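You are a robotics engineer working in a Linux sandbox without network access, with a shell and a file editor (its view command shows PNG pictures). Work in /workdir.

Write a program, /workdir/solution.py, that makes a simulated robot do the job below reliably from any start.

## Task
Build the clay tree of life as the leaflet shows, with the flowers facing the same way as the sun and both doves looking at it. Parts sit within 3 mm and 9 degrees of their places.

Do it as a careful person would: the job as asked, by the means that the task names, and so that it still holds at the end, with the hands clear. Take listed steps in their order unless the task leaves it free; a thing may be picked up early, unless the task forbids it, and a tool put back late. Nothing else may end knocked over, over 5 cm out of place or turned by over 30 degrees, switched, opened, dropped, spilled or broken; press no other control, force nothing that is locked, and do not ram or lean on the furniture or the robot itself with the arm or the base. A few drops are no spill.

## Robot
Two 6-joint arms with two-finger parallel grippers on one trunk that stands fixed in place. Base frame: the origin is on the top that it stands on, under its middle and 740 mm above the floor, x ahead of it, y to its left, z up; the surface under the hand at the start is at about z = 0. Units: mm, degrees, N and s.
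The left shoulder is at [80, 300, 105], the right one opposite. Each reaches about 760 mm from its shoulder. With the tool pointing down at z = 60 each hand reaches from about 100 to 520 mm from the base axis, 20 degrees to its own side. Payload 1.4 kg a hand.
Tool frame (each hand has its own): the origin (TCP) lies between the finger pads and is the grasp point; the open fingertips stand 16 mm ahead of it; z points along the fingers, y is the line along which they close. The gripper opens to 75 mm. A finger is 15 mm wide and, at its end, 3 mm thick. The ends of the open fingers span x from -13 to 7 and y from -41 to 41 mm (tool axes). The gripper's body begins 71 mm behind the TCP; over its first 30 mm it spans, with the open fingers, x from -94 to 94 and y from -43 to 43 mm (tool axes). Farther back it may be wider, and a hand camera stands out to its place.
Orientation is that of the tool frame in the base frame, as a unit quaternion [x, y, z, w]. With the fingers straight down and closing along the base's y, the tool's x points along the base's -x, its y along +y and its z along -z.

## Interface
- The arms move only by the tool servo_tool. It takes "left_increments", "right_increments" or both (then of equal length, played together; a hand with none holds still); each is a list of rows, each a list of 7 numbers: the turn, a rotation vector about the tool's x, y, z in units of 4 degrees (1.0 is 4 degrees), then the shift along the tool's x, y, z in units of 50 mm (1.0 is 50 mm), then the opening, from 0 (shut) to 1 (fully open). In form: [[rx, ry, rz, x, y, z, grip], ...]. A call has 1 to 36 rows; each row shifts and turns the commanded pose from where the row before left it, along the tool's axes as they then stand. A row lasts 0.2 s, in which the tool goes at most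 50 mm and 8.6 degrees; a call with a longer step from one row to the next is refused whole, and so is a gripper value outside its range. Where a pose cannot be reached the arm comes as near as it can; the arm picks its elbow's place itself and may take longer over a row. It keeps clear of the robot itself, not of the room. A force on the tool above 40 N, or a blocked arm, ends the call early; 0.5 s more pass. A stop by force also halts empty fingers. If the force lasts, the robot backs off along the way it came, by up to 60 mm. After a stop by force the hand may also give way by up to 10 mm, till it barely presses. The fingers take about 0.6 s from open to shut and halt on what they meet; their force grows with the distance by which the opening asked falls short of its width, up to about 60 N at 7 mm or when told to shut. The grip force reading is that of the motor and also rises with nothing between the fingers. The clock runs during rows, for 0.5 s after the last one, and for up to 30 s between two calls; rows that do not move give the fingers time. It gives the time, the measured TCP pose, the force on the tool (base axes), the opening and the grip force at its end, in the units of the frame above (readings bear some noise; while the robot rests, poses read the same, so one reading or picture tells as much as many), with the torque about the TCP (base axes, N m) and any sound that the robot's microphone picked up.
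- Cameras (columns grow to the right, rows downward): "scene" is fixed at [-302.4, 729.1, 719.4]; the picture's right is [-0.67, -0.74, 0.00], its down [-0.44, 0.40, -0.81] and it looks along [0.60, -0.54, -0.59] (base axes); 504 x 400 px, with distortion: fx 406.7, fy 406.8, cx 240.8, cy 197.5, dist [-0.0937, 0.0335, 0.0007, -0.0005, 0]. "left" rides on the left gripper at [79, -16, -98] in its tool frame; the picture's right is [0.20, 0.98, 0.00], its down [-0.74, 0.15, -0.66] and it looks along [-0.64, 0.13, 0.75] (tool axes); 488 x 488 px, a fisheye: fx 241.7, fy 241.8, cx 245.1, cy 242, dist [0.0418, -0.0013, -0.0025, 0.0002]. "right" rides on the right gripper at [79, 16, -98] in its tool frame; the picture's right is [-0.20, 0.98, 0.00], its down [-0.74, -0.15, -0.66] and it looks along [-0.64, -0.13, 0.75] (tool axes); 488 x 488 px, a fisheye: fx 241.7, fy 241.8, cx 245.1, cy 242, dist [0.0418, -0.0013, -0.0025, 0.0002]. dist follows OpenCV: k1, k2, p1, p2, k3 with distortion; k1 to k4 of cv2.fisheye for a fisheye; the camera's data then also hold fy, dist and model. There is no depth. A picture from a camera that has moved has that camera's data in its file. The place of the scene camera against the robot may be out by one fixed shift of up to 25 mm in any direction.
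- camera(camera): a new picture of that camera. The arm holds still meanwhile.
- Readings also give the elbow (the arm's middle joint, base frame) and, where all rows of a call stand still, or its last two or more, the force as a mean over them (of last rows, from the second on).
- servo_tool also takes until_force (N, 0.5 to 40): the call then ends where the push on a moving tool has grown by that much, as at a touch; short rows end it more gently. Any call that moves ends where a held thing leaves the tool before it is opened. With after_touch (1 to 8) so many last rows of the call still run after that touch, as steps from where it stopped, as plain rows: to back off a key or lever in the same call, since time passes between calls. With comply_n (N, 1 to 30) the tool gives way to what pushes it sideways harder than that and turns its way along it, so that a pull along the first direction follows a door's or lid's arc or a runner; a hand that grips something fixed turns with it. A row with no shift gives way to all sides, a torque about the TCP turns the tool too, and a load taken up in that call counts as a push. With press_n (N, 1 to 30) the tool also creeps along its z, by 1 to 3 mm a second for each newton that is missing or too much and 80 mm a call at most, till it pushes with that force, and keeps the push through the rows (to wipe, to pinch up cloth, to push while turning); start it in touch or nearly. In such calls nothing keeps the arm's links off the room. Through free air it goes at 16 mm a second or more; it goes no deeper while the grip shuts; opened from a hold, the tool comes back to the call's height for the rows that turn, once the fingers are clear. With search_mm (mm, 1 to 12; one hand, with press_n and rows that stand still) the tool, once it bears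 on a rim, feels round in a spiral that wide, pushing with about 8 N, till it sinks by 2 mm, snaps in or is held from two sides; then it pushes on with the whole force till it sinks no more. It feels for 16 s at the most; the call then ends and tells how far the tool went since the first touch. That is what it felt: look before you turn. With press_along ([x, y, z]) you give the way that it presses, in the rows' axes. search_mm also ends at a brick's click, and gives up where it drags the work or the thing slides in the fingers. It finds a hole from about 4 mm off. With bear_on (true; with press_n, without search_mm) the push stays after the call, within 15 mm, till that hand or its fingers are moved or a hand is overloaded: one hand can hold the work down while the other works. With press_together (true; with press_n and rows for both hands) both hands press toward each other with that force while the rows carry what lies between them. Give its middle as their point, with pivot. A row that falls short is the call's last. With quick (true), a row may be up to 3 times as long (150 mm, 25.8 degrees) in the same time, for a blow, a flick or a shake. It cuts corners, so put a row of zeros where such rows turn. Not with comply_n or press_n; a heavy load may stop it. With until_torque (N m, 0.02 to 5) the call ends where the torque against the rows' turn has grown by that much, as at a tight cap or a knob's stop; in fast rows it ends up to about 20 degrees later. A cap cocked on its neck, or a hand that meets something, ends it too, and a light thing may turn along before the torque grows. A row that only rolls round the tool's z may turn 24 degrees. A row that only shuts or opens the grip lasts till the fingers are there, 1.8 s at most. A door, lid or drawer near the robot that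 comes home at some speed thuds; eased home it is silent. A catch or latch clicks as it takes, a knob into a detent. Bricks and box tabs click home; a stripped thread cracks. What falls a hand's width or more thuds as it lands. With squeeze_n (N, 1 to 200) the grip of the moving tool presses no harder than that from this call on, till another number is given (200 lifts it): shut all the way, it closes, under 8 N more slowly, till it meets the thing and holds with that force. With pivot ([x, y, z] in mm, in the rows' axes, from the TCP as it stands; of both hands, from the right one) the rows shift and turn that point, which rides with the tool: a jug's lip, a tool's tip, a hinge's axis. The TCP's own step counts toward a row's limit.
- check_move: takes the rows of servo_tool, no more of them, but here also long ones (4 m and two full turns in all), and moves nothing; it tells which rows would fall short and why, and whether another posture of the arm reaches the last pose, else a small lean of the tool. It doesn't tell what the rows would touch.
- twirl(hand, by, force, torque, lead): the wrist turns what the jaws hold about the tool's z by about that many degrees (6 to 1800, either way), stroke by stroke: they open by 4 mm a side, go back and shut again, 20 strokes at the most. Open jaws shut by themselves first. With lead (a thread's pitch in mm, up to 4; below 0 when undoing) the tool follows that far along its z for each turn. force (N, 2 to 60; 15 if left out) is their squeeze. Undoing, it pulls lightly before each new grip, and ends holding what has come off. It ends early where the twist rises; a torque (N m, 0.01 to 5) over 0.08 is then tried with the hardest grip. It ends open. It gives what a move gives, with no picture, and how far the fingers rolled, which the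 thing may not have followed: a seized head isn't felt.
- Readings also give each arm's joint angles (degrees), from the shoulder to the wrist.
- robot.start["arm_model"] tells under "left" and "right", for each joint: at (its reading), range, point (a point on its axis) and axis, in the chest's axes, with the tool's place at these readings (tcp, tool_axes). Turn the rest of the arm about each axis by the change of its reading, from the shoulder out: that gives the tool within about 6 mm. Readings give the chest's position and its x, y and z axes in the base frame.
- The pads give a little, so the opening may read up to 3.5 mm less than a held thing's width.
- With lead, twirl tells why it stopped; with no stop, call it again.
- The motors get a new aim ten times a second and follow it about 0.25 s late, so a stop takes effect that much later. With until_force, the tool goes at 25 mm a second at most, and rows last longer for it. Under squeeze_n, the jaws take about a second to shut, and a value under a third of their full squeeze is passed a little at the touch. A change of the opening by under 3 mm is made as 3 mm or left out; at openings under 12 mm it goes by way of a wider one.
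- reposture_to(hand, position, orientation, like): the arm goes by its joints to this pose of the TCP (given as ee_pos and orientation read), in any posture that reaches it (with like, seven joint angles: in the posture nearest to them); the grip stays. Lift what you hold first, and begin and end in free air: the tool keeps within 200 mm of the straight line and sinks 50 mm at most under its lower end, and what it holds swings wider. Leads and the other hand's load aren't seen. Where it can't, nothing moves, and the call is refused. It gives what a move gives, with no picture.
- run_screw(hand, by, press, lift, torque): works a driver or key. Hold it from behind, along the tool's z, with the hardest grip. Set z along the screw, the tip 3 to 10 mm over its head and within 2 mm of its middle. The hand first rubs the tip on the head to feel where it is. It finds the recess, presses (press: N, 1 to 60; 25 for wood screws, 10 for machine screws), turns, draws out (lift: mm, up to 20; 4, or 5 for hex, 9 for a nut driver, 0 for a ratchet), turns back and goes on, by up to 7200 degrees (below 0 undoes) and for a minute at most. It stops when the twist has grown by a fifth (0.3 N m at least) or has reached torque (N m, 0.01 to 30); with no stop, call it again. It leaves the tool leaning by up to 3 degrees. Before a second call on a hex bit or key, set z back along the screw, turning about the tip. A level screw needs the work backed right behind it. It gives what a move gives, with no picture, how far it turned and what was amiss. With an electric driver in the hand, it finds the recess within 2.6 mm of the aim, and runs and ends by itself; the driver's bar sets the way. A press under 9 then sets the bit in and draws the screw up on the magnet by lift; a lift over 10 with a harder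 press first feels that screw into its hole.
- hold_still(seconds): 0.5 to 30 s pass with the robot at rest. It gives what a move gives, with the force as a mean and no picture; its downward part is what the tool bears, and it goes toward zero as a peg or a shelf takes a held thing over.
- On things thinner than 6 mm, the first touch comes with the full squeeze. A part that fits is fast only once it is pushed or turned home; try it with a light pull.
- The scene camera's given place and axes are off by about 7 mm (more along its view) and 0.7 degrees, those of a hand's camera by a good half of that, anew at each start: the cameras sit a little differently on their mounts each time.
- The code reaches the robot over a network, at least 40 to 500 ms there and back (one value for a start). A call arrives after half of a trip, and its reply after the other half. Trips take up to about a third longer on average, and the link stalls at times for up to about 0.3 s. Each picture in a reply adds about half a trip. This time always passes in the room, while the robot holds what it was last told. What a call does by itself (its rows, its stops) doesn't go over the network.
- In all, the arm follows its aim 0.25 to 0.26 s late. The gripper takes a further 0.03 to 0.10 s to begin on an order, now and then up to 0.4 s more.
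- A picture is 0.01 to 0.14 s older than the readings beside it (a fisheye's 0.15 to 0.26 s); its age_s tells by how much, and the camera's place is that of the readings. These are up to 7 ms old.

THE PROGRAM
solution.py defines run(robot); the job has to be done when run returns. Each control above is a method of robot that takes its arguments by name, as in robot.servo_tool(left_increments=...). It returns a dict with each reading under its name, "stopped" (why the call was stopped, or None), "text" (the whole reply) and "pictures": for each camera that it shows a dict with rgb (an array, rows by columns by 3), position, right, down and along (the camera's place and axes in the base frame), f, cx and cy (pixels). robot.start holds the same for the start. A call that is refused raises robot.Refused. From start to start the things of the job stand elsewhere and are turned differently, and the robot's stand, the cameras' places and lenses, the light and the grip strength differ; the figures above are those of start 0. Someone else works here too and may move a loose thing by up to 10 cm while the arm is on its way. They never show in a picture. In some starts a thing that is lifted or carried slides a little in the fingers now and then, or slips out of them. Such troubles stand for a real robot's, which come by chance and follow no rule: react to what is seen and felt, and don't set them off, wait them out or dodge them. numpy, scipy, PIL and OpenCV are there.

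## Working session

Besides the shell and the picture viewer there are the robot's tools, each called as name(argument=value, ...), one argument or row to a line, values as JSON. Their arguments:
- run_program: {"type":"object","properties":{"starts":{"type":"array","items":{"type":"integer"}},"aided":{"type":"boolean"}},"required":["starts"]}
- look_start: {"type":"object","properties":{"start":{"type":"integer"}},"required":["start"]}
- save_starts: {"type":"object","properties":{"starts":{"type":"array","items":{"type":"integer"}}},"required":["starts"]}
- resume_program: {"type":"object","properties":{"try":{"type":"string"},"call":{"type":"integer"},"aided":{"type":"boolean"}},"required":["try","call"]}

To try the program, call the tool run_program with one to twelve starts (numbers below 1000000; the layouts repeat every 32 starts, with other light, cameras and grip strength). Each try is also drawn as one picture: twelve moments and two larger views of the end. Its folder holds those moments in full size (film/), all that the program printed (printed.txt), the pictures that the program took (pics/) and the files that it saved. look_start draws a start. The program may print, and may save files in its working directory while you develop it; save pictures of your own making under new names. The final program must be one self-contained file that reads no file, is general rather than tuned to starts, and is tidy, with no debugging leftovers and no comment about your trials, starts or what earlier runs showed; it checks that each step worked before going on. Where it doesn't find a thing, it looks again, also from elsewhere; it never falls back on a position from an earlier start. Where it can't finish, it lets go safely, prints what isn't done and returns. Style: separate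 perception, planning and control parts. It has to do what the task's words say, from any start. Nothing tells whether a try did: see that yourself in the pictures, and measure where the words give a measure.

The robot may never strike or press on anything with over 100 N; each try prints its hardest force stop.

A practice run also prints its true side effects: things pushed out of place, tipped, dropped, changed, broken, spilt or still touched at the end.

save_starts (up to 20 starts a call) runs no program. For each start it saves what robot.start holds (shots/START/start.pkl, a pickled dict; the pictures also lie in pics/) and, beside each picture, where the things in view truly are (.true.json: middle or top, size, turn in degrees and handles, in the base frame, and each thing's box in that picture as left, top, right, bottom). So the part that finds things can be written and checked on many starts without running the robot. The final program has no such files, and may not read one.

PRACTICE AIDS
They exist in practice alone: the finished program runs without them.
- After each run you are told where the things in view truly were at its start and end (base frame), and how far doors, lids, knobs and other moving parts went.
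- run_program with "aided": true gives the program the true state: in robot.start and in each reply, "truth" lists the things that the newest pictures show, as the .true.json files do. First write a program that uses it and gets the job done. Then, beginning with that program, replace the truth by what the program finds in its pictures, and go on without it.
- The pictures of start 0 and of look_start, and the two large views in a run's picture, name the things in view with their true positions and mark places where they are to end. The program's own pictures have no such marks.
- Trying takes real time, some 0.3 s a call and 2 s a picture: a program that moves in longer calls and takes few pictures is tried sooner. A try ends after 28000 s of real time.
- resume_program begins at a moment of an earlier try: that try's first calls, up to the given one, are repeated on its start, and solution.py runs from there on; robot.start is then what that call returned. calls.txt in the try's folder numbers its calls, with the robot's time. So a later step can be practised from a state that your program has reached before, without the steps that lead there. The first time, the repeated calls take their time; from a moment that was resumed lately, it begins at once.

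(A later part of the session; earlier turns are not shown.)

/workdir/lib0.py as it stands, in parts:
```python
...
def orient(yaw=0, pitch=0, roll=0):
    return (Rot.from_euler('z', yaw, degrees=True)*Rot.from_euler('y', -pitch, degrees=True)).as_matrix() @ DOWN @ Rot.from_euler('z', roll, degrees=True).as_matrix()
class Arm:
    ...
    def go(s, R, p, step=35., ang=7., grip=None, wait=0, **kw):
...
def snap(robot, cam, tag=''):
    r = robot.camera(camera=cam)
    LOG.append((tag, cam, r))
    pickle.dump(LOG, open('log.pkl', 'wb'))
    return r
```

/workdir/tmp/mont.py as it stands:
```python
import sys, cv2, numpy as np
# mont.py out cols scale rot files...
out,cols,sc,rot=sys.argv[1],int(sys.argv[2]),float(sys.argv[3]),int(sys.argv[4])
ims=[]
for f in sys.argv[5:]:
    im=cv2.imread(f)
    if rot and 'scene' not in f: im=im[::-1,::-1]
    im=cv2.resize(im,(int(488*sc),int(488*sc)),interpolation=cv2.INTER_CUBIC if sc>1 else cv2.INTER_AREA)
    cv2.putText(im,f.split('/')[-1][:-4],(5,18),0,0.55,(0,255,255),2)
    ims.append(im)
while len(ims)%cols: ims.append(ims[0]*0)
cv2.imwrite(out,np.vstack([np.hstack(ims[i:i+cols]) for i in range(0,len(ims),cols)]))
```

```bash
cd /workdir && cat tmp/ba.py tmp/b2.py tmp/b3.py tmp/f1.py tmp/g1.txt; cat solution.py; tail -c 3500 runs/008_start3/printed.txt
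```

```text
import pickle,sys,json,os,time
for f in ('src/a_base.py','src/c_see.py','tmp/shapes.py'): exec(open(f).read())
np.set_printoptions(precision=2,suppress=True,linewidth=170)
NAMES={'green bough':'green','teal bough':'teal','sun crown':'crown','orange bead':'bead','candle':'candle','pink flower':'pink','yellow flower':'yellow','blue flower':'blue','red clay apple':'apple','white dove':'dove'}
def world(start):
    t=json.load(open(f'shots/{start}/pics/000_right.true.json'))['things']; W=[]
    for x in t:
        k=NAMES[x['name']]; T=shift(*x['centre'][:2],9 if k in('green','teal','crown','bead') else 5 if k=='candle' else 22)@turn(z=x['yaw']+90)
        W.append([k,T])
    y=[T for k,T,*_ in W if k=='yellow'][0]; W.append(['dove',y@shift(0,-72)])
    W.append(['foot',shift(220,90)])
    return W
def grip_mask(side,width):
    "rough occluder"
    return Mesh([lathe([(0,-56),(-70,-56),(-70,-100),(-35,-101),(-35,-160),(0,-160)],VAGUE,shift(-58),24)]+[
       ([np.array([(x0,k*y0,z),(x1,k*y0,z),(x1,k*y1,z),(x0,k*y1,z)]) for x0,x1,y0,y1,z in
         [(0,0,width/2,width/2,21)]+[(-16-u*84,12,width/2-5,width/2+8+u*24,21-u*80) for u in np.linspace(0,1,8)]+[(0,0,width/2,width/2,-59)]],VAGUE) for k in (1,-1)])
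def mount(side):
    s=1 if side=='left' else -1
    z=unit([-79,16*s,98]); x=unit([16*s,79,0]); return pose((79,-16*s,-98),np.c_[x,np.cross(z,x),z])
BOARD=Mesh([lathe([(0,0),(-12,0),(-12,21.8),(0,21.8)],WOOD,size=4)])
def items(v,W,M):
    it=[(M[k],T) for k,T,*_ in W]+[(v.gm,v.pose@inverse(mount(v.side)))]
    return it+[(BOARD,shift(z=-T[2,3])@T) for k,T,*_ in W if k=='candle']
def coarse(v,W,M):
    d=Drawing(v,items(v,W,M)); pts=[];pa=[]
    for i,(k,T,*_) in enumerate(W):
        n=int(np.sqrt(d.agreement(i)[1])*1.5)
        if n>5 and k!='candle':
            a,b=d.patches(i,n); pts.append(transform(inverse(v.pose)@T,a)); pa.append(b)
    if not pts: return 0
    pts=np.vstack(pts); pa=np.concatenate(pa); best=np.eye(4)
    for st,n,bl in ((1.5,5,3),(0.5,3,1.5)):
        g=np.arange(-n,n+1)*st
        Ts=np.array([turn(a,b,c)@best for a in g for b in g for c in g[n-2:n+3]*1.5])
        sc=best_placing(v,Ts,pts,pa,bl); best=Ts[sc.argmax()]
    v.pose=v.pose@inverse(best); return sc.max()
def overlay(v,W,M,sc=2,box=None):
    d=Drawing(v,items(v,W,M)); im=cv2.resize(v.rgb[:,:,::-1],None,fx=sc,fy=sc,interpolation=cv2.INTER_CUBIC)
    for i in range(len(W)):
        c=d.contour(i,1.5); o,w=match_contour(v,c,2)
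        for p,ww in zip(c['pixels'],w): cv2.circle(im,tuple(np.int32(((p+.5)*sc-.5)*16)),8 if sc<4 else 16,(0,255,0) if ww>0 else (255,0,255),-1,cv2.LINE_AA,4)
    if box is not None:
        x,y=np.clip(np.int32(v.project(np.array(box[0],float))),box[1],487-box[1]); h=box[1]; im=im[(y-h)*sc:(y+h)*sc,(x-h)*sc:(x+h)*sc]
    return im[::-1,::-1]
def grid(ims,c,f='tmp/o.png'):
    while len(ims)%c: ims.append(ims[0]*0)
    cv2.imwrite(f,np.vstack([np.hstack(ims[i:i+c]) for i in range(0,len(ims),c)]))
def solve(views,Ws,P,free,reach,bodies=True):
    M=shapes(P); dM={n:shapes({**P,n:P[n]+0.01}) for n in free}
    dV={k:np.stack([(dM[n][k].points-M[k].points)/0.01 for n in free],-1) for k in M} if free else None
    off={}; n=len(free)+6*len(views)
    for key,W in Ws.items():
        for b in W:
            if id(b) not in off: off[id(b)]=(n,b); n+=6
    H=np.zeros((n,n)); g=np.zeros(n); res=[]
    for j,v in enumerate(views):
        W=Ws[v.key]; d=Drawing(v,items(v,W,M)); rv=[]
        for i,b in enumerate(W):
            c=d.contour(i); o,w=match_contour(v,c,reach)
            if len(o)<10: continue
            L=d.local[i]; X=transform(L,c['points']); s=pixel_slopes(v,X,c['normals']); sl=s@L[:3,:3]
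            J=[-s,-np.cross(X,s),sl,np.cross(c['points'],sl)]; idx=[len(free)+6*j+np.arange(6),off[id(b)][0]+np.arange(6)]
            if free:
                D=dV[b[0]]; sh=c['share'][:,:,None]; J.append(np.einsum('ni,nik->nk',sl,D[c['nodes'][:,0]]*(1-sh)+D[c['nodes'][:,1]]*sh)); idx.append(np.arange(len(free)))
            J=np.hstack(J); idx=np.concatenate(idx); ww=w/(1+(o/(0.25*reach))**2)
            H[np.ix_(idx,idx)]+=J.T@(J*ww[:,None]); g[idx]+=J.T@(ww*o); rv.append(o[w>0])
        k=len(free)+6*j+np.arange(6); pr=1/np.r_[[10.]*3,[.1]*3]**2*1.0; H[k,k]+=pr; g[k]+=pr*twist_between(v.pose,v.read)
        v.res=np.concatenate(rv) if rv else np.zeros(1); res.append(v.res)
    for o,b in off.values():
        if len(b)==2: b.append(b[1].copy())
        k=o+np.arange(6); xy=0.3 if b[0] not in('dove',) else 1.5
        pr=1/np.array([xy,xy,0.05 if b[0]=='foot' else .15,.001,.001,.01])**2*(2 if bodies else 1e4); H[k,k]+=pr; g[k]+=pr*twist_between(b[1],b[2])
    k=np.arange(len(free)); H[k,k]+=0.5; g[k]+=0.1*np.array([P0[n]-P[n] for n in free])
    x=np.linalg.solve(H,g)
    for i,nm in enumerate(free): P[nm]+=x[i]
    for j,v in enumerate(views): v.pose=nudge(v.pose,x[len(free)+6*j:][:6])
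    for o,b in off.values(): b[1]=nudge(b[1],x[o:o+6])
    r=np.concatenate(res); print('reach',reach,'n',len(r),'mad',np.median(np.abs(r)).round(3))
def load(run,key,idx,width=75):
    L=pickle.load(open(f'runs/{run}/log.pkl','rb')); out=[]
    for i in idx:
        v=Picture(L[i][2]['pictures'][L[i][1]]); v.side=L[i][1]; v.key=key; v.read=v.pose.copy(); v.gm=grip_mask(v.side,width); v.name=f'{run}:{i}'; out.append(v)
    return out
exec(open('tmp/ba.py').read())
V,Ws,P=pickle.load(open('tmp/ba1.pkl','rb')); M=shapes(P)
N={v.name:v for v in V}
def o(n,T,h=40): v=N[n]; return cv2.resize(overlay(v,Ws[v.key],M,5,(T,h)),(400,400),interpolation=cv2.INTER_AREA)
grid([o('007_start1:2',[354,370,25],50),o('007_start1:7',[361,470,35],50),o('007_start1:17',[231,331,25],70),o('008_start3:0',[161,453,45],60),o('007_start1:1',[237,422,25],40),
 o('007_start3:3',[379,-265,36],30),o('007_start3:11',[317,-258,40],30),o('007_start3:11',[387,-193,50],40),o('007_start3:19',[325,-186,36],30),o('007_start3:19',[256,-251,40],30),
 o('008_start3:25',[220,90,20],80),o('008_start3:26',[220,90,160],25),o('008_start3:27',[220,90,60],80),o('007_start3:0',[379,-265,36],35),o('007_start3:10',[379,-265,36],30)],5)
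for v in V[::3]:
    a=v.read@inverse(mount(v.side)); b=v.pose@inverse(mount(v.side))
    print(v.name,v.side,a[:3,3].round(),'dp',(b[:3,3]-a[:3,3]).round(1),'tool',twist_between(a,b)[:3].round(1),np.degrees(twist_between(a,b)[3:]).round(1),np.median(np.abs(v.res)).round(2))
exec(open('tmp/ba.py').read())
GAMMA=float(sys.argv[1])
V,Ws,P=pickle.load(open('tmp/ba1.pkl','rb'))
for k,v in P.items():
    if k not in('fl_ph','fl_o','fl_z','fl_reach','fl_p','post_tip','post_ch','post_top','ap_r0','ap_z0'): P0[k]=v
P=dict(P0)
for v in V:
    if v.key=='1m': v.key='1'
    v.linear=cv2.GaussianBlur((v.rgb.astype(np.float32)/255)**GAMMA,(0,0),0.6)
del Ws['1m']
for r in (4,3,3,2,2,2): solve(V,Ws,P,[k for k in P if k not in ('fl_ph',)],r)
print(' '.join('%s=%.1f'%kv for kv in P.items()))
pickle.dump((V,Ws,P),open(f'tmp/ba2_{GAMMA}.pkl','wb'))
exec(open('tmp/ba.py').read())
F0=dict(tz=16,txf=7,txb=-8,tt=3,ti=0,bz=-55,bxf=7,bxb=-85,bt=20,btb=10,bi=1,mz=-20,mxb=-45,mt=11,mxf=7)
def fingers(p,w):
    g=type('P',(),p); out=[]
    for k in (1,-1):
        def ring(z,xf,xb,t,tb,i): return np.array([(xf,k*(w/2+i),z),(xf,k*(w/2+t),z),(xb,k*(w/2+tb),z),(xb,k*(w/2+i),z)])
        a=ring(g.tz,g.txf,g.txb,g.tt,g.tt,g.ti); b=ring(g.bz,g.bxf,g.bxb,g.bt,g.btb,g.bi); m=ring(g.mz,g.mxf,g.mxb,g.mt,g.mt/2+1,(g.ti+g.bi)/2)
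        out.append(([a*0+a.mean(0)]+[a+(m-a)*u for u in np.linspace(0,1,4)]+[m+(b-m)*u for u in np.linspace(0,1,4)[1:]]+[b*0+b.mean(0)],GREY))
    return Mesh(out)
if __name__=='__main__':
    ims=[]
    for run,i,w in (('005_start1',12,75),('007_start3',3,75),('006_start3',6,30),('008_start3',23,0)):
        v=load(run,0,[i])[0]; print(v.side); v.pose=mount(v.side)
        d=Drawing(v,[(fingers(F0,w),np.eye(4))]); c=d.contour(0,3); sc=3
        im=cv2.resize((255*(v.rgb[:,:,::-1]/255)**0.55).astype(np.uint8),None,fx=sc,fy=sc,interpolation=cv2.INTER_CUBIC)
        for p in c['pixels']: cv2.circle(im,tuple(np.int32(((p+.5)*sc-.5)*16)),16,(0,255,0),-1,cv2.LINE_AA,4)
        ims.append(im[::-1,::-1][90*sc:310*sc,85*sc:415*sc])
    grid(ims,2)
reach 2 n 58496 mad 0.271
foot_r=72.1 foot_h=12.7 foot_r2=48.7 foot_top=25.3 foot_r3=18.0 foot_z3=30.0 post=5.0 post_top=168.7 post_ch=1.3 post_tip=4.5 dot_at=60.9 dot_r=8.2 hub_r=17.8 hub_h=24.6 hub_hole=5.1 sock_r=9.4 sock_hole=3.0 sock_h=17.7 g_long=80.2 g_long_z=31.5 g_short=62.0 g_short_z=31.6 cup_y=123.2 cup_z=47.3 cup_r=12.0 cup_in=7.2 cup_h=16.0 arm_r=6.1 g_arm_z=5.8 g_arm_z2=5.8 t_x=31.1 t_y=52.1 t_z=31.8 t_hub_h=24.9 t_hub_r=17.8 t_arm_r=6.0 t_arm_z=6.1 t_arm_z2=6.2 c_y=54.2 c_z=31.9 c_hub_h=24.8 c_hub_r=18.0 sun_z=51.7 sun_reach=21.2 sun_p=3.8 sun_t=10.8 sun_face=12.7 c_arm_z=7.7 c_arm_z2=5.8 bead_r=19.5 bead_r1=16.3 bead_r2=18.9 bead_z2=4.6 bead_in=7.5 bead_h=31.2 col_r=7.4 col_h=2.3 col_r2=5.3 col_h2=6.7 peg=3.0 peg_l=14.0 peg_tip=2.0 fl_z=20.6 fl_reach=8.8 fl_p=6.9 fl_t=10.7 fl_w=6.5 fl_o=3.0 fl_o2=2.1 fl_w2=0.8 fl_ph=0.0 ga1=5.9 ga2y=120.2 ga2=11.9 ga3y=123.2 ga3=17.5 gb1=4.9 ta1=5.0 ca1=4.4 sock_b=3.4 sock_rb=7.4 ap_r0=10.6 ap_z0=8.6 ap_r1=12.6 ap_z1=12.5 ap_r2=14.3 ap_z2=17.8 ap_r3=13.5 ap_z3=25.8 ap_r4=9.0 ap_z4=30.9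 can_r=7.0 can_h=67.8 can_h2=73.4 dv_t=10.7 hd_y=-11.1 hd_z=26.9 hd_r=6.7 b0y=-9.5 b0z=6.0 b1y=-13.7 b1z=12.2 b2y=-14.6 b2z=22.2 b3y=0.6 b3z=22.1 b4y=11.8 b4z=21.7 b5y=11.0 b5z=9.4 b6y=8.4 b6z=6.4 t0y=7.3 t0z=21.1 t1y=18.1 t1z=33.2 t2y=24.0 t2z=23.9 t3y=12.6 t3z=14.1 tl_t=8.2 k0y=-17.5 k0z=29.7 k1y=-23.9 k1z=26.7 k2y=-18.7 k2z=25.9
import numpy as np, cv2, pickle
from scipy.spatial.transform import Rotation as Rot
np.set_printoptions(precision=1, suppress=True, linewidth=160)
DOWN = np.diag([-1.0, 1.0, -1.0])
def orient(yaw=0, pitch=0, roll=0):
    return (Rot.from_euler('z', yaw, degrees=True)*Rot.from_euler('y', -pitch, degrees=True)).as_matrix() @ DOWN @ Rot.from_euler('z', roll, degrees=True).as_matrix()
class Arm:
    def __init__(s, robot, side):
        s.r, s.side = robot, side
        s.last = robot.start
        s.R, s.p = s.read()
        s.grip = s.last[side+'_grip_width']/75
    def read(s):
        return Rot.from_quat(s.last[s.side+'_orientation']).as_matrix(), np.array(s.last[s.side+'_ee_pos'], float)
    def rows(s, R, p, step=35., ang=7., grip=None):
        if grip is not None: s.grip = grip
        rv = Rot.from_matrix(s.R.T @ R).as_rotvec()
        n = max(1, int(np.ceil(max(np.linalg.norm(p-s.p)/step, np.degrees(np.linalg.norm(rv))/ang))))
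        out = []
        d = (np.asarray(p, float)-s.p)/n
        dR = Rot.from_rotvec(rv/n).as_matrix()
        for i in range(n):
            out.append([*map(float, np.degrees(rv/n)/4), *map(float, s.R.T @ d/50), float(min(1, s.grip))])
            s.R = s.R @ dR; s.p = s.p + d
        return out
    def go(s, R, p, step=35., ang=7., grip=None, wait=0, **kw):
        rows = s.rows(R, np.asarray(p, float), step, ang, grip)
        rows += [[0.]*6+[float(min(1, s.grip))]]*wait
        for i in range(0, len(rows), 36):
            s.last = s.r.servo_tool(**{s.side+'_increments': rows[i:i+36]}, **kw)
        Rm, pm = s.read()
        print(s.side, 'cmd', s.p, 'err', pm-s.p, 'rot', np.degrees(Rot.from_matrix(Rm @ s.R.T).as_rotvec()), 'F', s.last[s.side+'_ft_force'], s.last['stopped'], s.last[s.side+'_joint angles'], 't', s.last['time'])
        if np.linalg.norm(pm-s.p) > 8 or Rot.from_matrix(Rm @ s.R.T).magnitude() > 0.05:
            print('RESYNC', s.last['text'][:300].split('left_ee')[0], s.last['text'].split('elbow')[-1]); s.R, s.p = Rm, pm
        return s.last
LOG = []
def snap(robot, cam, tag=''):
    r = robot.camera(camera=cam)
    LOG.append((tag, cam, r))
    pickle.dump(LOG, open('log.pkl', 'wb'))
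    return r
import numpy as np
from scipy.spatial.transform import Rotation as Rot
def rodr(v):
    import cv2
    return cv2.Rodrigues(np.asarray(v,float))[0]
class Kin:
    def __init__(s, start, side):
        m = start['arm_model'][side]
        s.idx = [i for i in range(7) if np.linalg.norm(m['axis'][i]) > .5]
        s.at = np.radians(np.array(m['at'])[s.idx]); s.lim = np.radians(np.array(m['range'])[s.idx])
        c = np.array(start['chest position'])
        s.pt = np.array(m['point'])[s.idx] + c; s.ax = np.array(m['axis'])[s.idx]
        s.ax /= np.linalg.norm(s.ax, axis=1)[:, None]
        s.p0 = np.array(m['tcp']) + c; s.R0 = Rot.from_matrix(np.array(m['tool_axes']).T).as_matrix()
    def fk(s, q, jac=False):
        R = np.eye(3); t = np.zeros(3); A = []; P = []
        for i in range(6):
            A.append(R @ s.ax[i]); P.append(R @ s.pt[i] + t)
            Ri = rodr(s.ax[i]*(q[i]-s.at[i]))
            t = R @ (s.pt[i]-Ri @ s.pt[i]) + t; R = R @ Ri
        p = R @ s.p0 + t
        if not jac: return R @ s.R0, p
        A = np.array(A); P = np.array(P)
        return R @ s.R0, p, np.vstack([np.cross(A, p-P).T, A.T]), P
    def ik(s, R, p, q=None):
        if q is None:
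            q = s.at.copy(); d = np.asarray(p)-s.pt[0]; q[0] = np.arctan2(d[1], d[0])*s.ax[0][2]
        q = q.copy()
        for it in range(80):
            Rc, pc, J, _ = s.fk(q, True)
            e = np.r_[p-pc, 200*Rot.from_matrix(R @ Rc.T).as_rotvec()]
            if np.linalg.norm(e) < 0.02: break
            J[3:] *= 200
            dq = np.linalg.solve(J.T @ J + 30*np.eye(6), J.T @ e)
            q += dq*min(1, 0.3/np.abs(dq).max())
        marg = np.degrees(np.minimum(q-s.lim[:, 0], s.lim[:, 1]-q)).min()
        return q, (marg if np.linalg.norm(e) < 0.5 else -99)
CAM = {'left': np.array([79., -16, -98]), 'right': np.array([79., 16, -98])}
def run(robot):
    tr = robot.start['truth']
    get = lambda n, k=0: [t for t in tr if t['name'] == n][k]
    L = Arm(robot, 'left'); A = Arm(robot, 'right')
    if get('green bough')['yaw'] == -94:
        # left camera watches what the right hand holds
        R = orient(-125, 50)
        L.go(orient(-45, 30), [400, 220, 200], grip=0)
        L.go(R, np.array([400, 60, 125]) - R @ CAM['left'])
        for n, k, dz in (('yellow flower', 1, 58), ('white dove', 0, 60), ('red clay apple', 0, 48), ('candle', 0, 72)):
            t = get(n, k); c = np.array(t['centre'])
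            Rg = orient(t['yaw']+180, 0)
            c[2] = 120; A.go(Rg, c, grip=0.6); snap(robot, 'right', n)
            c[2] = dz; A.go(Rg, c, step=15); snap(robot, 'right', n)
            r = A.go(Rg, c, grip=0, wait=4, squeeze_n=20); print(r['right_grip_width'], r['right_finger_force']); snap(robot, 'right', n)
            c2 = c+[0, 0, 80]; A.go(Rg, c2, step=10); snap(robot, 'right', n)
            for yaw in (0, 45, 90):
                A.go(orient(yaw, 10), [400, -45, 145], wait=1); snap(robot, 'left', n)
            A.go(Rg, c2); A.go(Rg, c+[0, 0, 20], step=10)
            r = A.go(Rg, c+[0, 0, 0], step=2, until_force=6); print(r['text'][:200])
            A.go(A.R, A.p, grip=0.6, wait=3); A.go(Rg, c2)
        print(robot.check_move(right_increments=[[0, 0, 0, 6, 0, 0, 1]])['text'])
    else:
        R = orient(125, 50)
        A.go(orient(45, 30), [400, -160, 200], grip=0)
        A.go(R, np.array([410, -10, 115]) - R @ CAM['right'])
        for n, k, dz in (('sun crown', 0, 84), ('orange bead', 1, 40), ('teal bough', 0, 33)):
            t = get(n, k); c = np.array(t['centre'])
            Rg = orient(t['yaw']+(180 if n == 'sun crown' else 90), 0)
            c[2] = 140; L.go(Rg, c, grip=0.75); snap(robot, 'left', n)
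            c[2] = dz; L.go(Rg, c, step=15); snap(robot, 'left', n)
            r = L.go(Rg, c, grip=0, wait=4, squeeze_n=30); print(r['left_grip_width'], r['left_finger_force']); snap(robot, 'left', n)
            c2 = c.copy(); c2[2] = 165; L.go(Rg, c2, step=10); snap(robot, 'left', n)
            L.go(Rg, [370, 330, 160])
            for yaw in ((90, 30, 0, -50) if n == 'sun crown' else (0, -45, -90)):
                L.go(orient(yaw, 0), [400, 135, 150 if n == 'sun crown' else 125], wait=1); snap(robot, 'right', n)
            L.go(Rg, [370, 330, 160])
            L.go(Rg, c2); L.go(Rg, c+[0, 0, 20], step=10)
            L.go(Rg, c, step=2, until_force=6)
            L.go(L.R, L.p, grip=0.75, wait=3); L.go(Rg, c2)
        A.go(orient(60, 30), [330, -60, 200])
        for yaw, pitch, p in ((90, 30, [220, -10, 130]), (60, 30, [160, 0, 120]), (120, 30, [300, 0, 120]), (120, 55, [300, 30, 100]), (120, 55, [300, 30, 170]), (90, 20, [220, 60, 205]), (90, 30, [220, 140, 205])):
            if p[2] > 200: A.go(A.R, [A.p[0], A.p[1], 205])
            A.go(orient(yaw, pitch), p, wait=1); snap(robot, 'right', 'foot')
        A.go(orient(90, 30), [220, 0, 210]); A.go(orient(90, 30), [220, 0, 120])
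        print('STEPS')
        for d in ([0.4, 0, 0], [-0.4, 0, 0], [0, 0.4, 0], [0, -0.4, 0]):
            for i in range(8): A.go(A.R, A.p+d)
2 -0.5] rot [-0.9 -0.1 -0.5] F [0.0, -0.8, 0.0] None [57.6, -0.2, 0.0, 107.6, 47.3, 75.3, -28.6] t 120.0
right cmd [222.4   0.  120. ] err [-0.4 -1.6 -0.5] rot [-0.9 -0.2 -0.3] F [-0.4, -0.4, 0.2] None [57.8, -0.2, 0.0, 107.6, 47.2, 75.3, -28.6] t 120.7
right cmd [222.   0. 120.] err [-0.1 -1.6 -0.5] rot [-0.9 -0.2 -0.3] F [-0.5, 0.0, 1.2] None [57.8, -0.2, 0.0, 107.6, 47.2, 75.3, -28.6] t 121.5
right cmd [221.6   0.  120. ] err [-0.1 -1.9 -0.9] rot [-1.1 -0.2 -0.3] F [1.1, 0.5, -0.8] None [57.8, -0.2, 0.0, 107.7, 47.2, 75.3, -28.6] t 122.3
right cmd [221.2   0.  120. ] err [ 0.3 -1.9 -0.9] rot [-1.1 -0.2 -0.3] F [0.6, 0.0, -0.4] None [57.9, -0.2, 0.0, 107.7, 47.2, 75.3, -28.5] t 123.0
right cmd [220.8   0.  120. ] err [ 0.2 -1.8 -0.6] rot [-0.9 -0.2 -0.3] F [0.8, 0.8, -0.1] None [57.9, -0.3, 0.0, 107.7, 47.2, 75.3, -28.5] t 123.8
right cmd [220.4   0.  120. ] err [ 0.2 -1.6 -1.3] rot [-1.  -0.1 -0.1] F [0.5, 0.2, 0.6] None [58.0, -0.3, 0.0, 107.9, 47.1, 75.3, -28.5] t 124.5
right cmd [220.   0. 120.] err [ 0.6 -1.6 -1.3] rot [-1.  -0.1 -0.1] F [0.9, 0.8, 0.6] None [58.0, -0.3, 0.0, 107.9, 47.1, 75.3, -28.5] t 125.3
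right cmd [220.    0.4 120. ] err [ 0.5 -2.1 -1.3] rot [-1.  -0.1 -0.1] F [0.7, 1.0, 0.5] None [58.0, -0.3, 0.0, 107.9, 47.1, 75.3, -28.5] t 126.1
right cmd [220.    0.8 120. ] err [-0.4 -1.6 -1.3] rot [-0.9 -0.1 -0.1] F [0.2, -0.3, -1.3] None [58.2, -0.3, 0.0, 107.9, 47.1, 75.3, -28.5] t 126.8
right cmd [220.    1.2 120. ] err [-0.3 -2.1 -1.3] rot [-0.9 -0.1 -0.1] F [0.3, 0.5, 1.2] None [58.2, -0.3, 0.0, 107.9, 47.1, 75.3, -28.5] t 127.6
right cmd [220.    1.6 120. ] err [-0.5 -2.2 -1.2] rot [-1.  -0.   0.1] F [-0.8, -1.0, -1.6] None [58.2, -0.2, 0.0, 107.8, 47.1, 75.3, -28.5] t 128.3
right cmd [220.   2. 120.] err [-0.5 -2.5 -1.2] rot [-0.9 -0.1  0.1] F [-0.4, -0.9, -0.8] None [58.3, -0.2, 0.0, 107.8, 47.1, 75.3, -28.5] t 129.1
right cmd [220.    2.4 120. ] err [-0.8 -2.7 -1. ] rot [-0.8 -0.2  0. ] F [0.3, -1.2, -1.0] None [58.3, -0.2, 0.0, 107.7, 47.1, 75.3, -28.4] t 129.9
right cmd [220.    2.8 120. ] err [-0.8 -3.  -0.9] rot [-0.8 -0.2  0. ] F [-0.7, -0.9, -0.6] None [58.3, -0.2, 0.0, 107.7, 47.1, 75.3, -28.4] t 130.6
right cmd [220.    3.2 120. ] err [-0.6 -2.3 -0.9] rot [-0.8 -0.2  0.1] F [-0.5, -1.1, -0.4] None [58.4, -0.1, 0.0, 107.6, 47.0, 75.3, -28.4] t 131.4
right cmd [220.    2.8 120. ] err [-0.6 -1.9 -0.8] rot [-0.8 -0.2  0.1] F [-0.6, -1.3, -1.3] None [58.4, -0.1, 0.0, 107.6, 47.0, 75.3, -28.4] t 132.1
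right cmd [220.    2.4 120. ] err [-0.6 -1.4 -0.8] rot [-0.8 -0.2  0.1] F [-1.0, -1.1, -0.4] None [58.4, -0.1, 0.0, 107.6, 47.0, 75.3, -28.4] t 132.9
right cmd [220.   2. 120.] err [-0.5 -1.6 -1.1] rot [-0.8 -0.2  0. ] F [0.1, 0.7, 0.7] None [58.3, -0.1, 0.0, 107.7, 47.0, 75.3, -28.4] t 133.7
right cmd [220.    1.6 120. ] err [-0.5 -1.2 -1.1] rot [-0.8 -0.2  0. ] F [0.4, 1.0, 1.0] None [58.3, -0.1, 0.0, 107.7, 47.0, 75.3, -28.4] t 134.4
right cmd [220.    1.2 120. ] err [-0.7 -1.1 -0.6] rot [-0.8 -0.2  0. ] F [1.7, 0.7, 1.2] None [58.3, -0.3, 0.0, 107.8, 47.0, 75.3, -28.4] t 135.2
right cmd [220.    0.8 120. ] err [-0.6 -0.9 -0.8] rot [-0.8 -0.2  0. ] F [0.8, 0.1, 0.4] None [58.3, -0.3, 0.0, 107.8, 47.0, 75.3, -28.4] t 135.9
right cmd [220.    0.4 120. ] err [-0.7 -0.5 -0.8] rot [-0.8 -0.2  0. ] F [0.3, 1.1, 0.1] None [58.3, -0.3, 0.0, 107.8, 47.0, 75.3, -28.4] t 136.7
right cmd [220.   0. 120.] err [-0.3 -0.3 -0.7] rot [-0.8 -0.1 -0.1] F [0.0, 0.8, -0.3] None [58.2, -0.3, 0.0, 107.8, 47.0, 75.3, -28.4] t 137.4
```

View /workdir/start0/pics/000_scene.png

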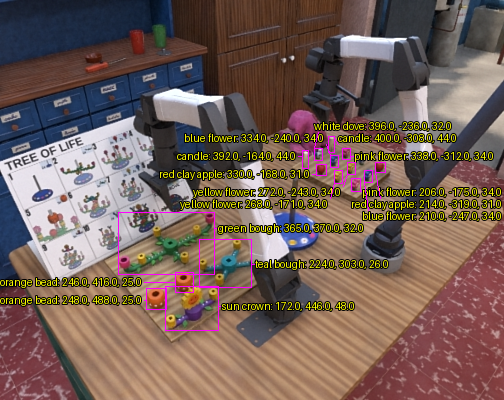

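View /workdir/tmp/o.png

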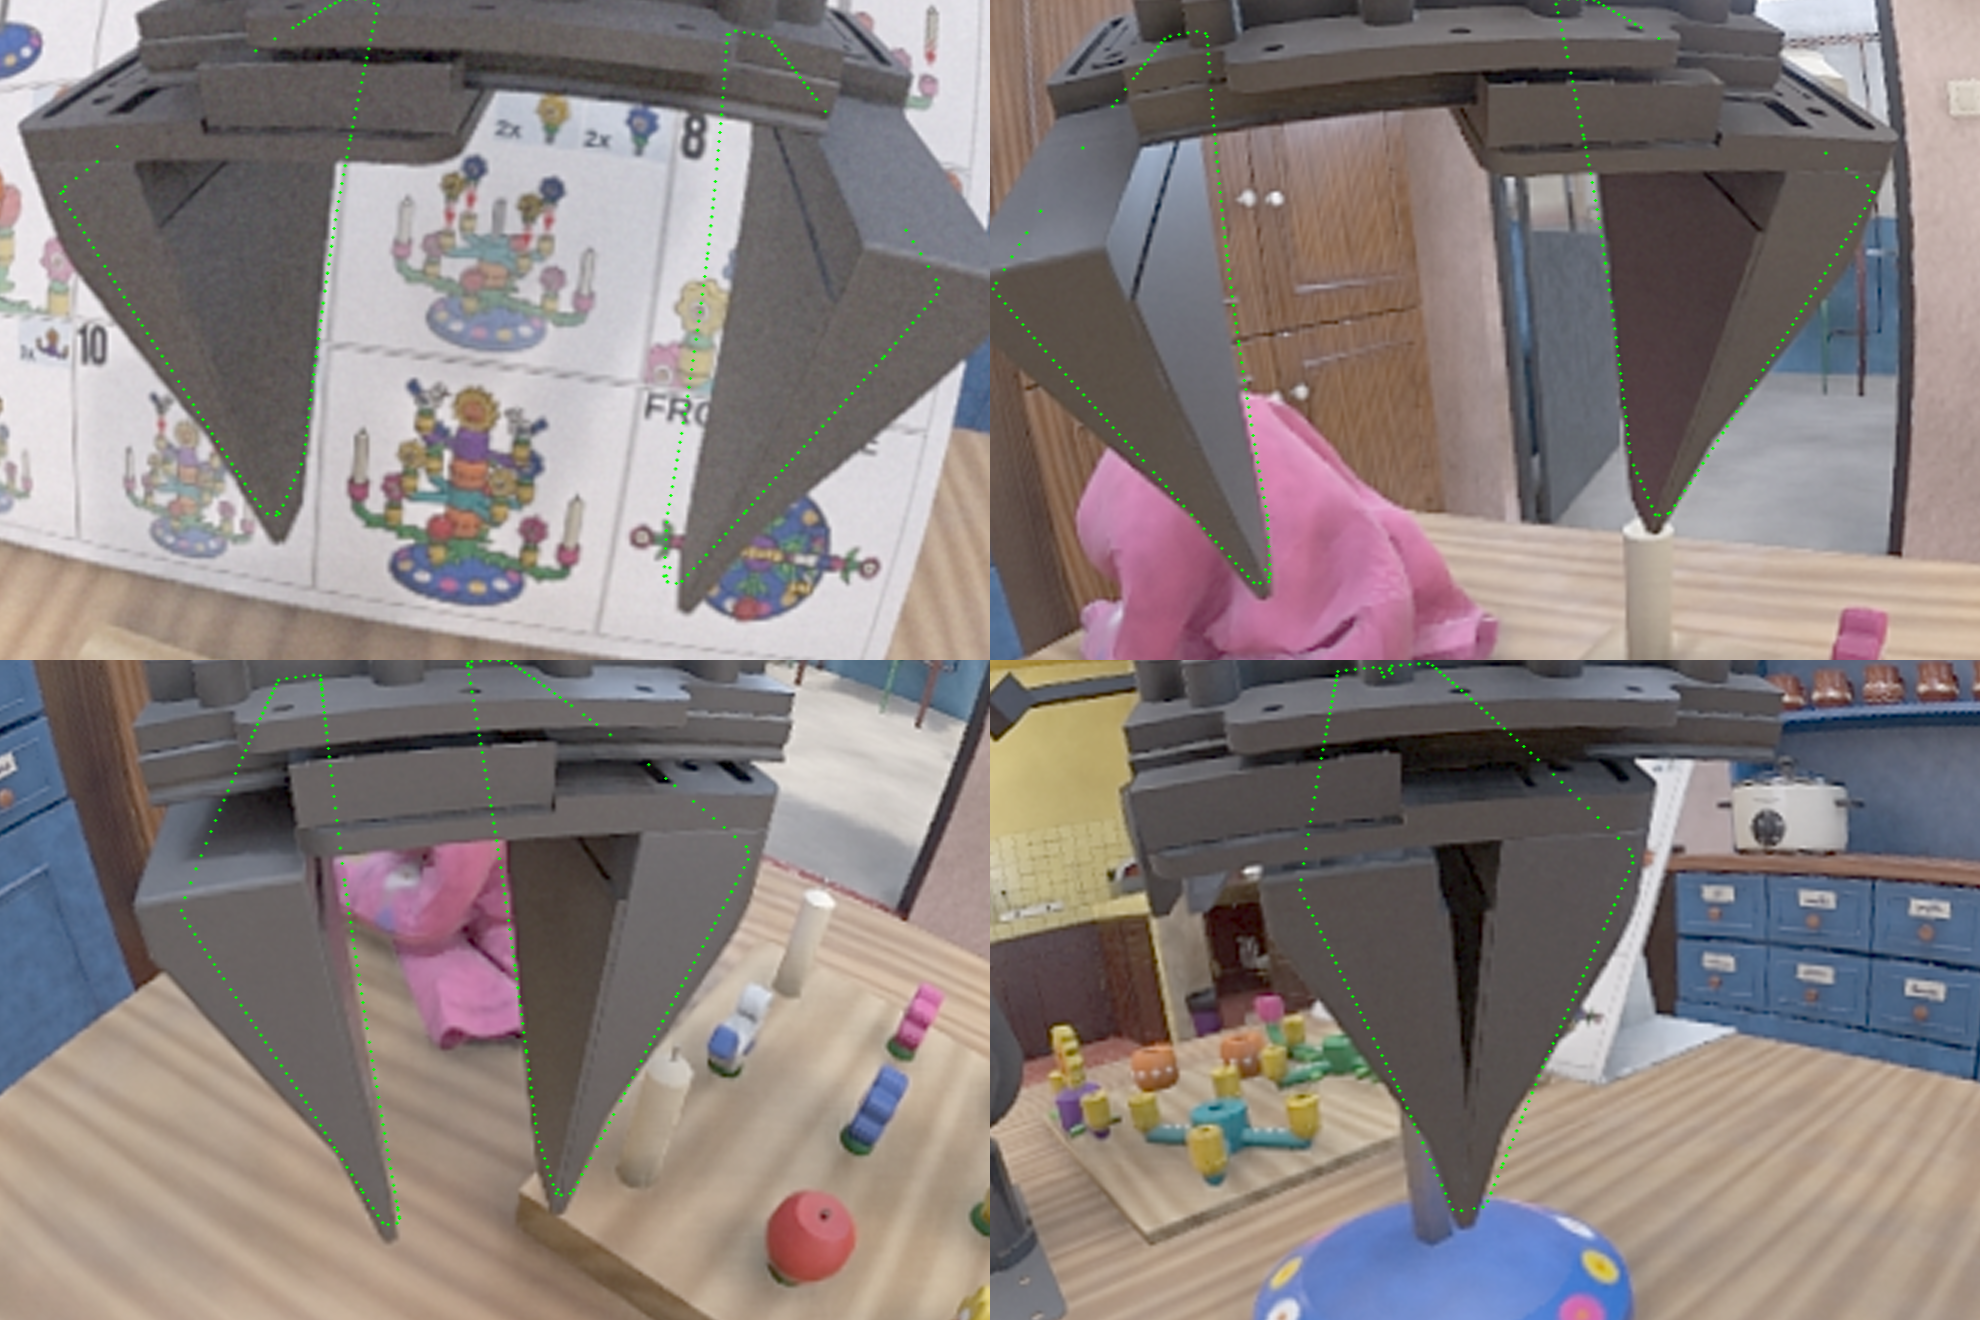

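```bash
cd /workdir && cat > tmp/sol_push.py <<'EOF'
def run(robot):
    tr = robot.start['truth']
    A = Arm(robot, 'right'); L = Arm(robot, 'left')
    def foot(cam='scene'):
        r = snap(robot, cam); print([ (t['name'], t['centre'], t.get('yaw')) for t in r['truth'] if 'foot' in t['name']])
    R = orient(-45, 10)
    L.go(R, [300, 220, 200], grip=0)
    A.go(orient(45, 30), [400, -160, 200], grip=0)
    R2 = orient(125, 50)
    A.go(R2, np.array([410, -60, 125]) - R2 @ np.array([79., 16, -98]))
    foot('right')
    R = orient(0, 0)
    L.go(R, [225, 125, 170]); L.go(R, [225, 125, 160], wait=2); foot('right')
    for i in range(12):
        r = L.go(R, L.p + [0, -3, 0], wait=2)
        if i % 3 == 2: foot('right')
        if abs(r['left_ft_force'][1]) > 20: break
    L.go(R, [225, 135, 160], step=3); foot('right')
    L.go(R, [225, 200, 160]); L.go(R, [300, 200, 40], wait=2)
    for i in range(14):
        r = L.go(R, L.p + [0, 0, -3], wait=2)
        if abs(r['left_ft_force'][2]) > 20: break
    L.go(R, [300, 200, 40], wait=2)
    L.go(R, [220, 185, 40]); L.go(R, [220, 185, 22], wait=2); foot('right')
    for i in range(16):
        r = L.go(R, L.p + [0, -3, 0], wait=2)
        if i % 4 == 3: foot('right')
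        if abs(r['left_ft_force'][1]) > 20: break
    L.go(R, [220, 200, 60]); foot('right')
EOF
sed -e "s/, s.last\[s.side+'_joint angles'\], 't', s.last\['time'\])/)/; s/if np.linalg.norm(pm-s.p) > 8 or/if 'out of reach' in s.last['text'] and/" lib0.py > tmp/lib1.py; cat tmp/lib1.py tmp/sol_push.py > solution.py; python tmp/mont.py tmp/o.png 4 1 1 $(ls runs/008_start1/pics/*.png | sed -n '7,10p;14,17p') ; ls runs/008_start1/pics | head -30
```

```text
000_left.json
000_left.png
000_right.json
000_right.png
000_scene.json
000_scene.png
005_right.json
005_right.png
007_right.json
007_right.png
010_right.json
010_right.png
012_right.json
012_right.png
014_left.json
014_left.png
017_left.json
017_left.png
019_left.json
019_left.png
027_right.json
027_right.png
030_right.json
030_right.png
033_right.json
033_right.png
035_right.json
035_right.png
037_left.json
037_left.png
```

run_program(
  starts=[1],
  aided=true,
)

```text
start 1: the program ran to its end; ended at 82 s after 64 calls; force stops 0; side effects: none; picture: runs/009_start1/film.png
truly, at the start (base frame, mm): green bough middle [354.0, 370.0, 32.0], turned -94.0 degrees; teal bough middle [209.0, 310.0, 26.0], turned -94.0 degrees; sun crown middle [164.0, 456.0, 48.0], turned -94.0 degrees; orange bead middle [242.0, 494.0, 25.0], turned -94.0 degrees; orange bead middle [237.0, 422.0, 25.0], turned -94.0 degrees; candle middle [402.0, -159.0, 44.0], turned -90.0 degrees; candle middle [402.0, -303.0, 44.0], turned -90.0 degrees; pink flower middle [340.0, -303.0, 34.0], turned -90.0 degrees; pink flower middle [216.0, -159.0, 34.0], turned -90.0 degrees; red clay apple middle [340.0, -159.0, 31.0], turned -90.0 degrees; red clay apple middle [216.0, -303.0, 31.0], turned -90.0 degrees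; yellow flower middle [278.0, -231.0, 34.0], turned -90.0 degrees; yellow flower middle [278.0, -159.0, 34.0], turned -90.0 degrees; blue flower middle [216.0, -231.0, 34.0], turned -90.0 degrees; blue flower middle [340.0, -231.0, 34.0], turned -90.0 degrees; white dove middle [402.0, -231.0, 32.0], turned -90.0 degrees
truly, at the end (base frame, mm): green bough middle [354.0, 370.0, 32.0], turned -94.0 degrees; teal bough middle [209.0, 310.0, 26.0], turned -94.0 degrees; sun crown middle [164.0, 456.0, 48.0], turned -94.0 degrees; orange bead middle [242.0, 494.0, 25.0], turned -94.0 degrees; orange bead middle [237.0, 422.0, 25.0], turned -94.0 degrees; candle middle [402.0, -159.0, 44.0], turned -90.0 degrees; pink flower middle [216.0, -159.0, 34.0], turned -90.0 degrees; red clay apple middle [340.0, -159.0, 31.0], turned -90.0 degrees; yellow flower middle [278.0, -159.0, 34.0], turned -90.0 degrees; blue flower middle [216.0, -231.0, 34.0], turned -90.0 degrees; blue clay foot middle [219.0, 69.0, 85.0], turned -89.0 degrees; bough board middle [284.0, 375.0, 5.0], turned -94.0 degrees; figure board middle [309.0, -231.0, 11.0], turned -90.0 degrees; tree of life leaflet middle [555.0, 425.0, 133.0], turned -90.0 degrees; pink t-shirt middle [536.0, -326.0, 33.0], its own corners (two of the hem, then the upper outer ends) [[443.0, -348.0, 6.0], [529.0, -367.0, 2.0], [614.0, -397.0, 2.0], [497.0, -233.0, 1.0]], the middle of its top edge [625.0, -291.0, 15.0], 22% lying open
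t cmd [300. 200.  25.] err [-0.6  1.6 -0.4] rot [ 0.3 -0.2  0. ] F [1.3, 0.3, 0.9] None
left cmd [300. 200.  22.] err [-0.8  1.7 -0.6] rot [ 0.3 -0.2  0. ] F [0.3, 0.7, 0.4] None
left cmd [300. 200.  19.] err [-0.4  1.7 -0.7] rot [ 0.3 -0.2  0.1] F [-0.6, -0.2, 0.4] None
left cmd [300. 200.  16.] err [-0.5  1.6  0.9] rot [ 0.3 -0.2  0.1] F [0.9, 0.7, 4.9] None
left cmd [300. 200.  13.] err [-0.6  1.6  3.5] rot [ 0.5 -0.1  0.1] F [1.1, 0.3, 11.7] None
left cmd [300. 200.  10.] err [-1.   1.2  5.9] rot [ 0.2 -0.   0. ] F [2.0, 0.6, 19.0] None
left cmd [300. 200.   7.] err [-3.   1.8  7.5] rot [ 0.1  0.3 -0.1] F [2.6, 0.1, 25.4] None
left cmd [300. 200.  40.] err [-0.7  1.3 -1.1] rot [-0.1 -0.1 -0.1] F [-0.1, 0.3, -1.5] None
left cmd [220. 185.  40.] err [-1.1  1.1 -1.9] rot [-0.3 -0.2 -0.5] F [0.6, 0.4, -0.8] None
left cmd [220. 185.  22.] err [-1.6  1.7 -0.4] rot [-0.2  0.  -0.3] F [-0.3, -0.2, 0.6] None
[]
left cmd [220. 182.  22.] err [-2.5  1.9 -1.1] rot [-0.1  0.2 -0.3] F [-0.8, 0.6, -0.6] None
left cmd [220. 179.  22.] err [-1.4  1.8 -1. ] rot [-0.1  0.2 -0.3] F [-0.4, 0.5, -0.2] None
left cmd [220. 176.  22.] err [-2.   1.8 -0.7] rot [-0.2  0.2 -0.3] F [-0.8, 0.6, 0.1] None
left cmd [220. 173.  22.] err [-1.6  0.9 -0.5] rot [-0.2  0.1 -0.3] F [-0.5, 1.2, -0.6] None
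[]
left cmd [220. 170.  22.] err [-1.9  1.2 -0.2] rot [-0.2  0.1 -0.3] F [-0.6, 0.5, -0.3] None
left cmd [220. 167.  22.] err [-1.8  1.4  0. ] rot [-0.  -0.  -0.5] F [-0.3, 2.1, -0.2] None
left cmd [220. 164.  22.] err [-2.  4.  0.] rot [ 0.5 -0.  -0.6] F [-1.3, 0.9, -0.4] None
left cmd [220. 161.  22.] err [-2.4  6.5  0.1] rot [ 1.3 -0.1 -0.8] F [0.2, 4.0, -0.2] None
[]
left cmd [220. 158.  22.] err [-2.4  9.1  0.3] rot [ 2.1 -0.  -1. ] F [-0.9, 4.4, 1.1] None
left cmd [220. 155.  22.] err [-2.9 11.1  0.4] rot [ 2.6 -0.  -1.1] F [0.2, 3.4, 0.3] None
left cmd [220. 152.  22.] err [-3.6 12.2  0.6] rot [ 3.   0.1 -1.1] F [-0.2, 5.1, 0.7] None
left cmd [220. 149.  22.] err [-4.6 12.5  0.2] rot [ 3.1  0.2 -1.1] F [0.2, 3.9, 0.6] None
[]
left cmd [220. 146.  22.] err [-4.9 13.   0.3] rot [ 3.3  0.5 -1.3] F [-1.1, 4.5, 0.7] None
left cmd [220. 143.  22.] err [-5.1 13.1  0.9] rot [ 3.3  0.5 -1.1] F [-2.0, 4.5, 0.2] None
left cmd [220. 140.  22.] err [-5.8 14.4  0.2] rot [ 3.4  0.6 -1.3] F [0.1, 5.2, 0.3] None
left cmd [220. 137.  22.] err [-5.6 13.8 -0.2] rot [ 3.4  0.7 -1.1] F [-1.1, 3.4, -0.1] None
[]
left cmd [220. 200.  60.] err [ 0.1  1.7 -0.3] rot [ 0.3 -0.3  0.1] F [0.4, 0.2, -0.6] None
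[]
```

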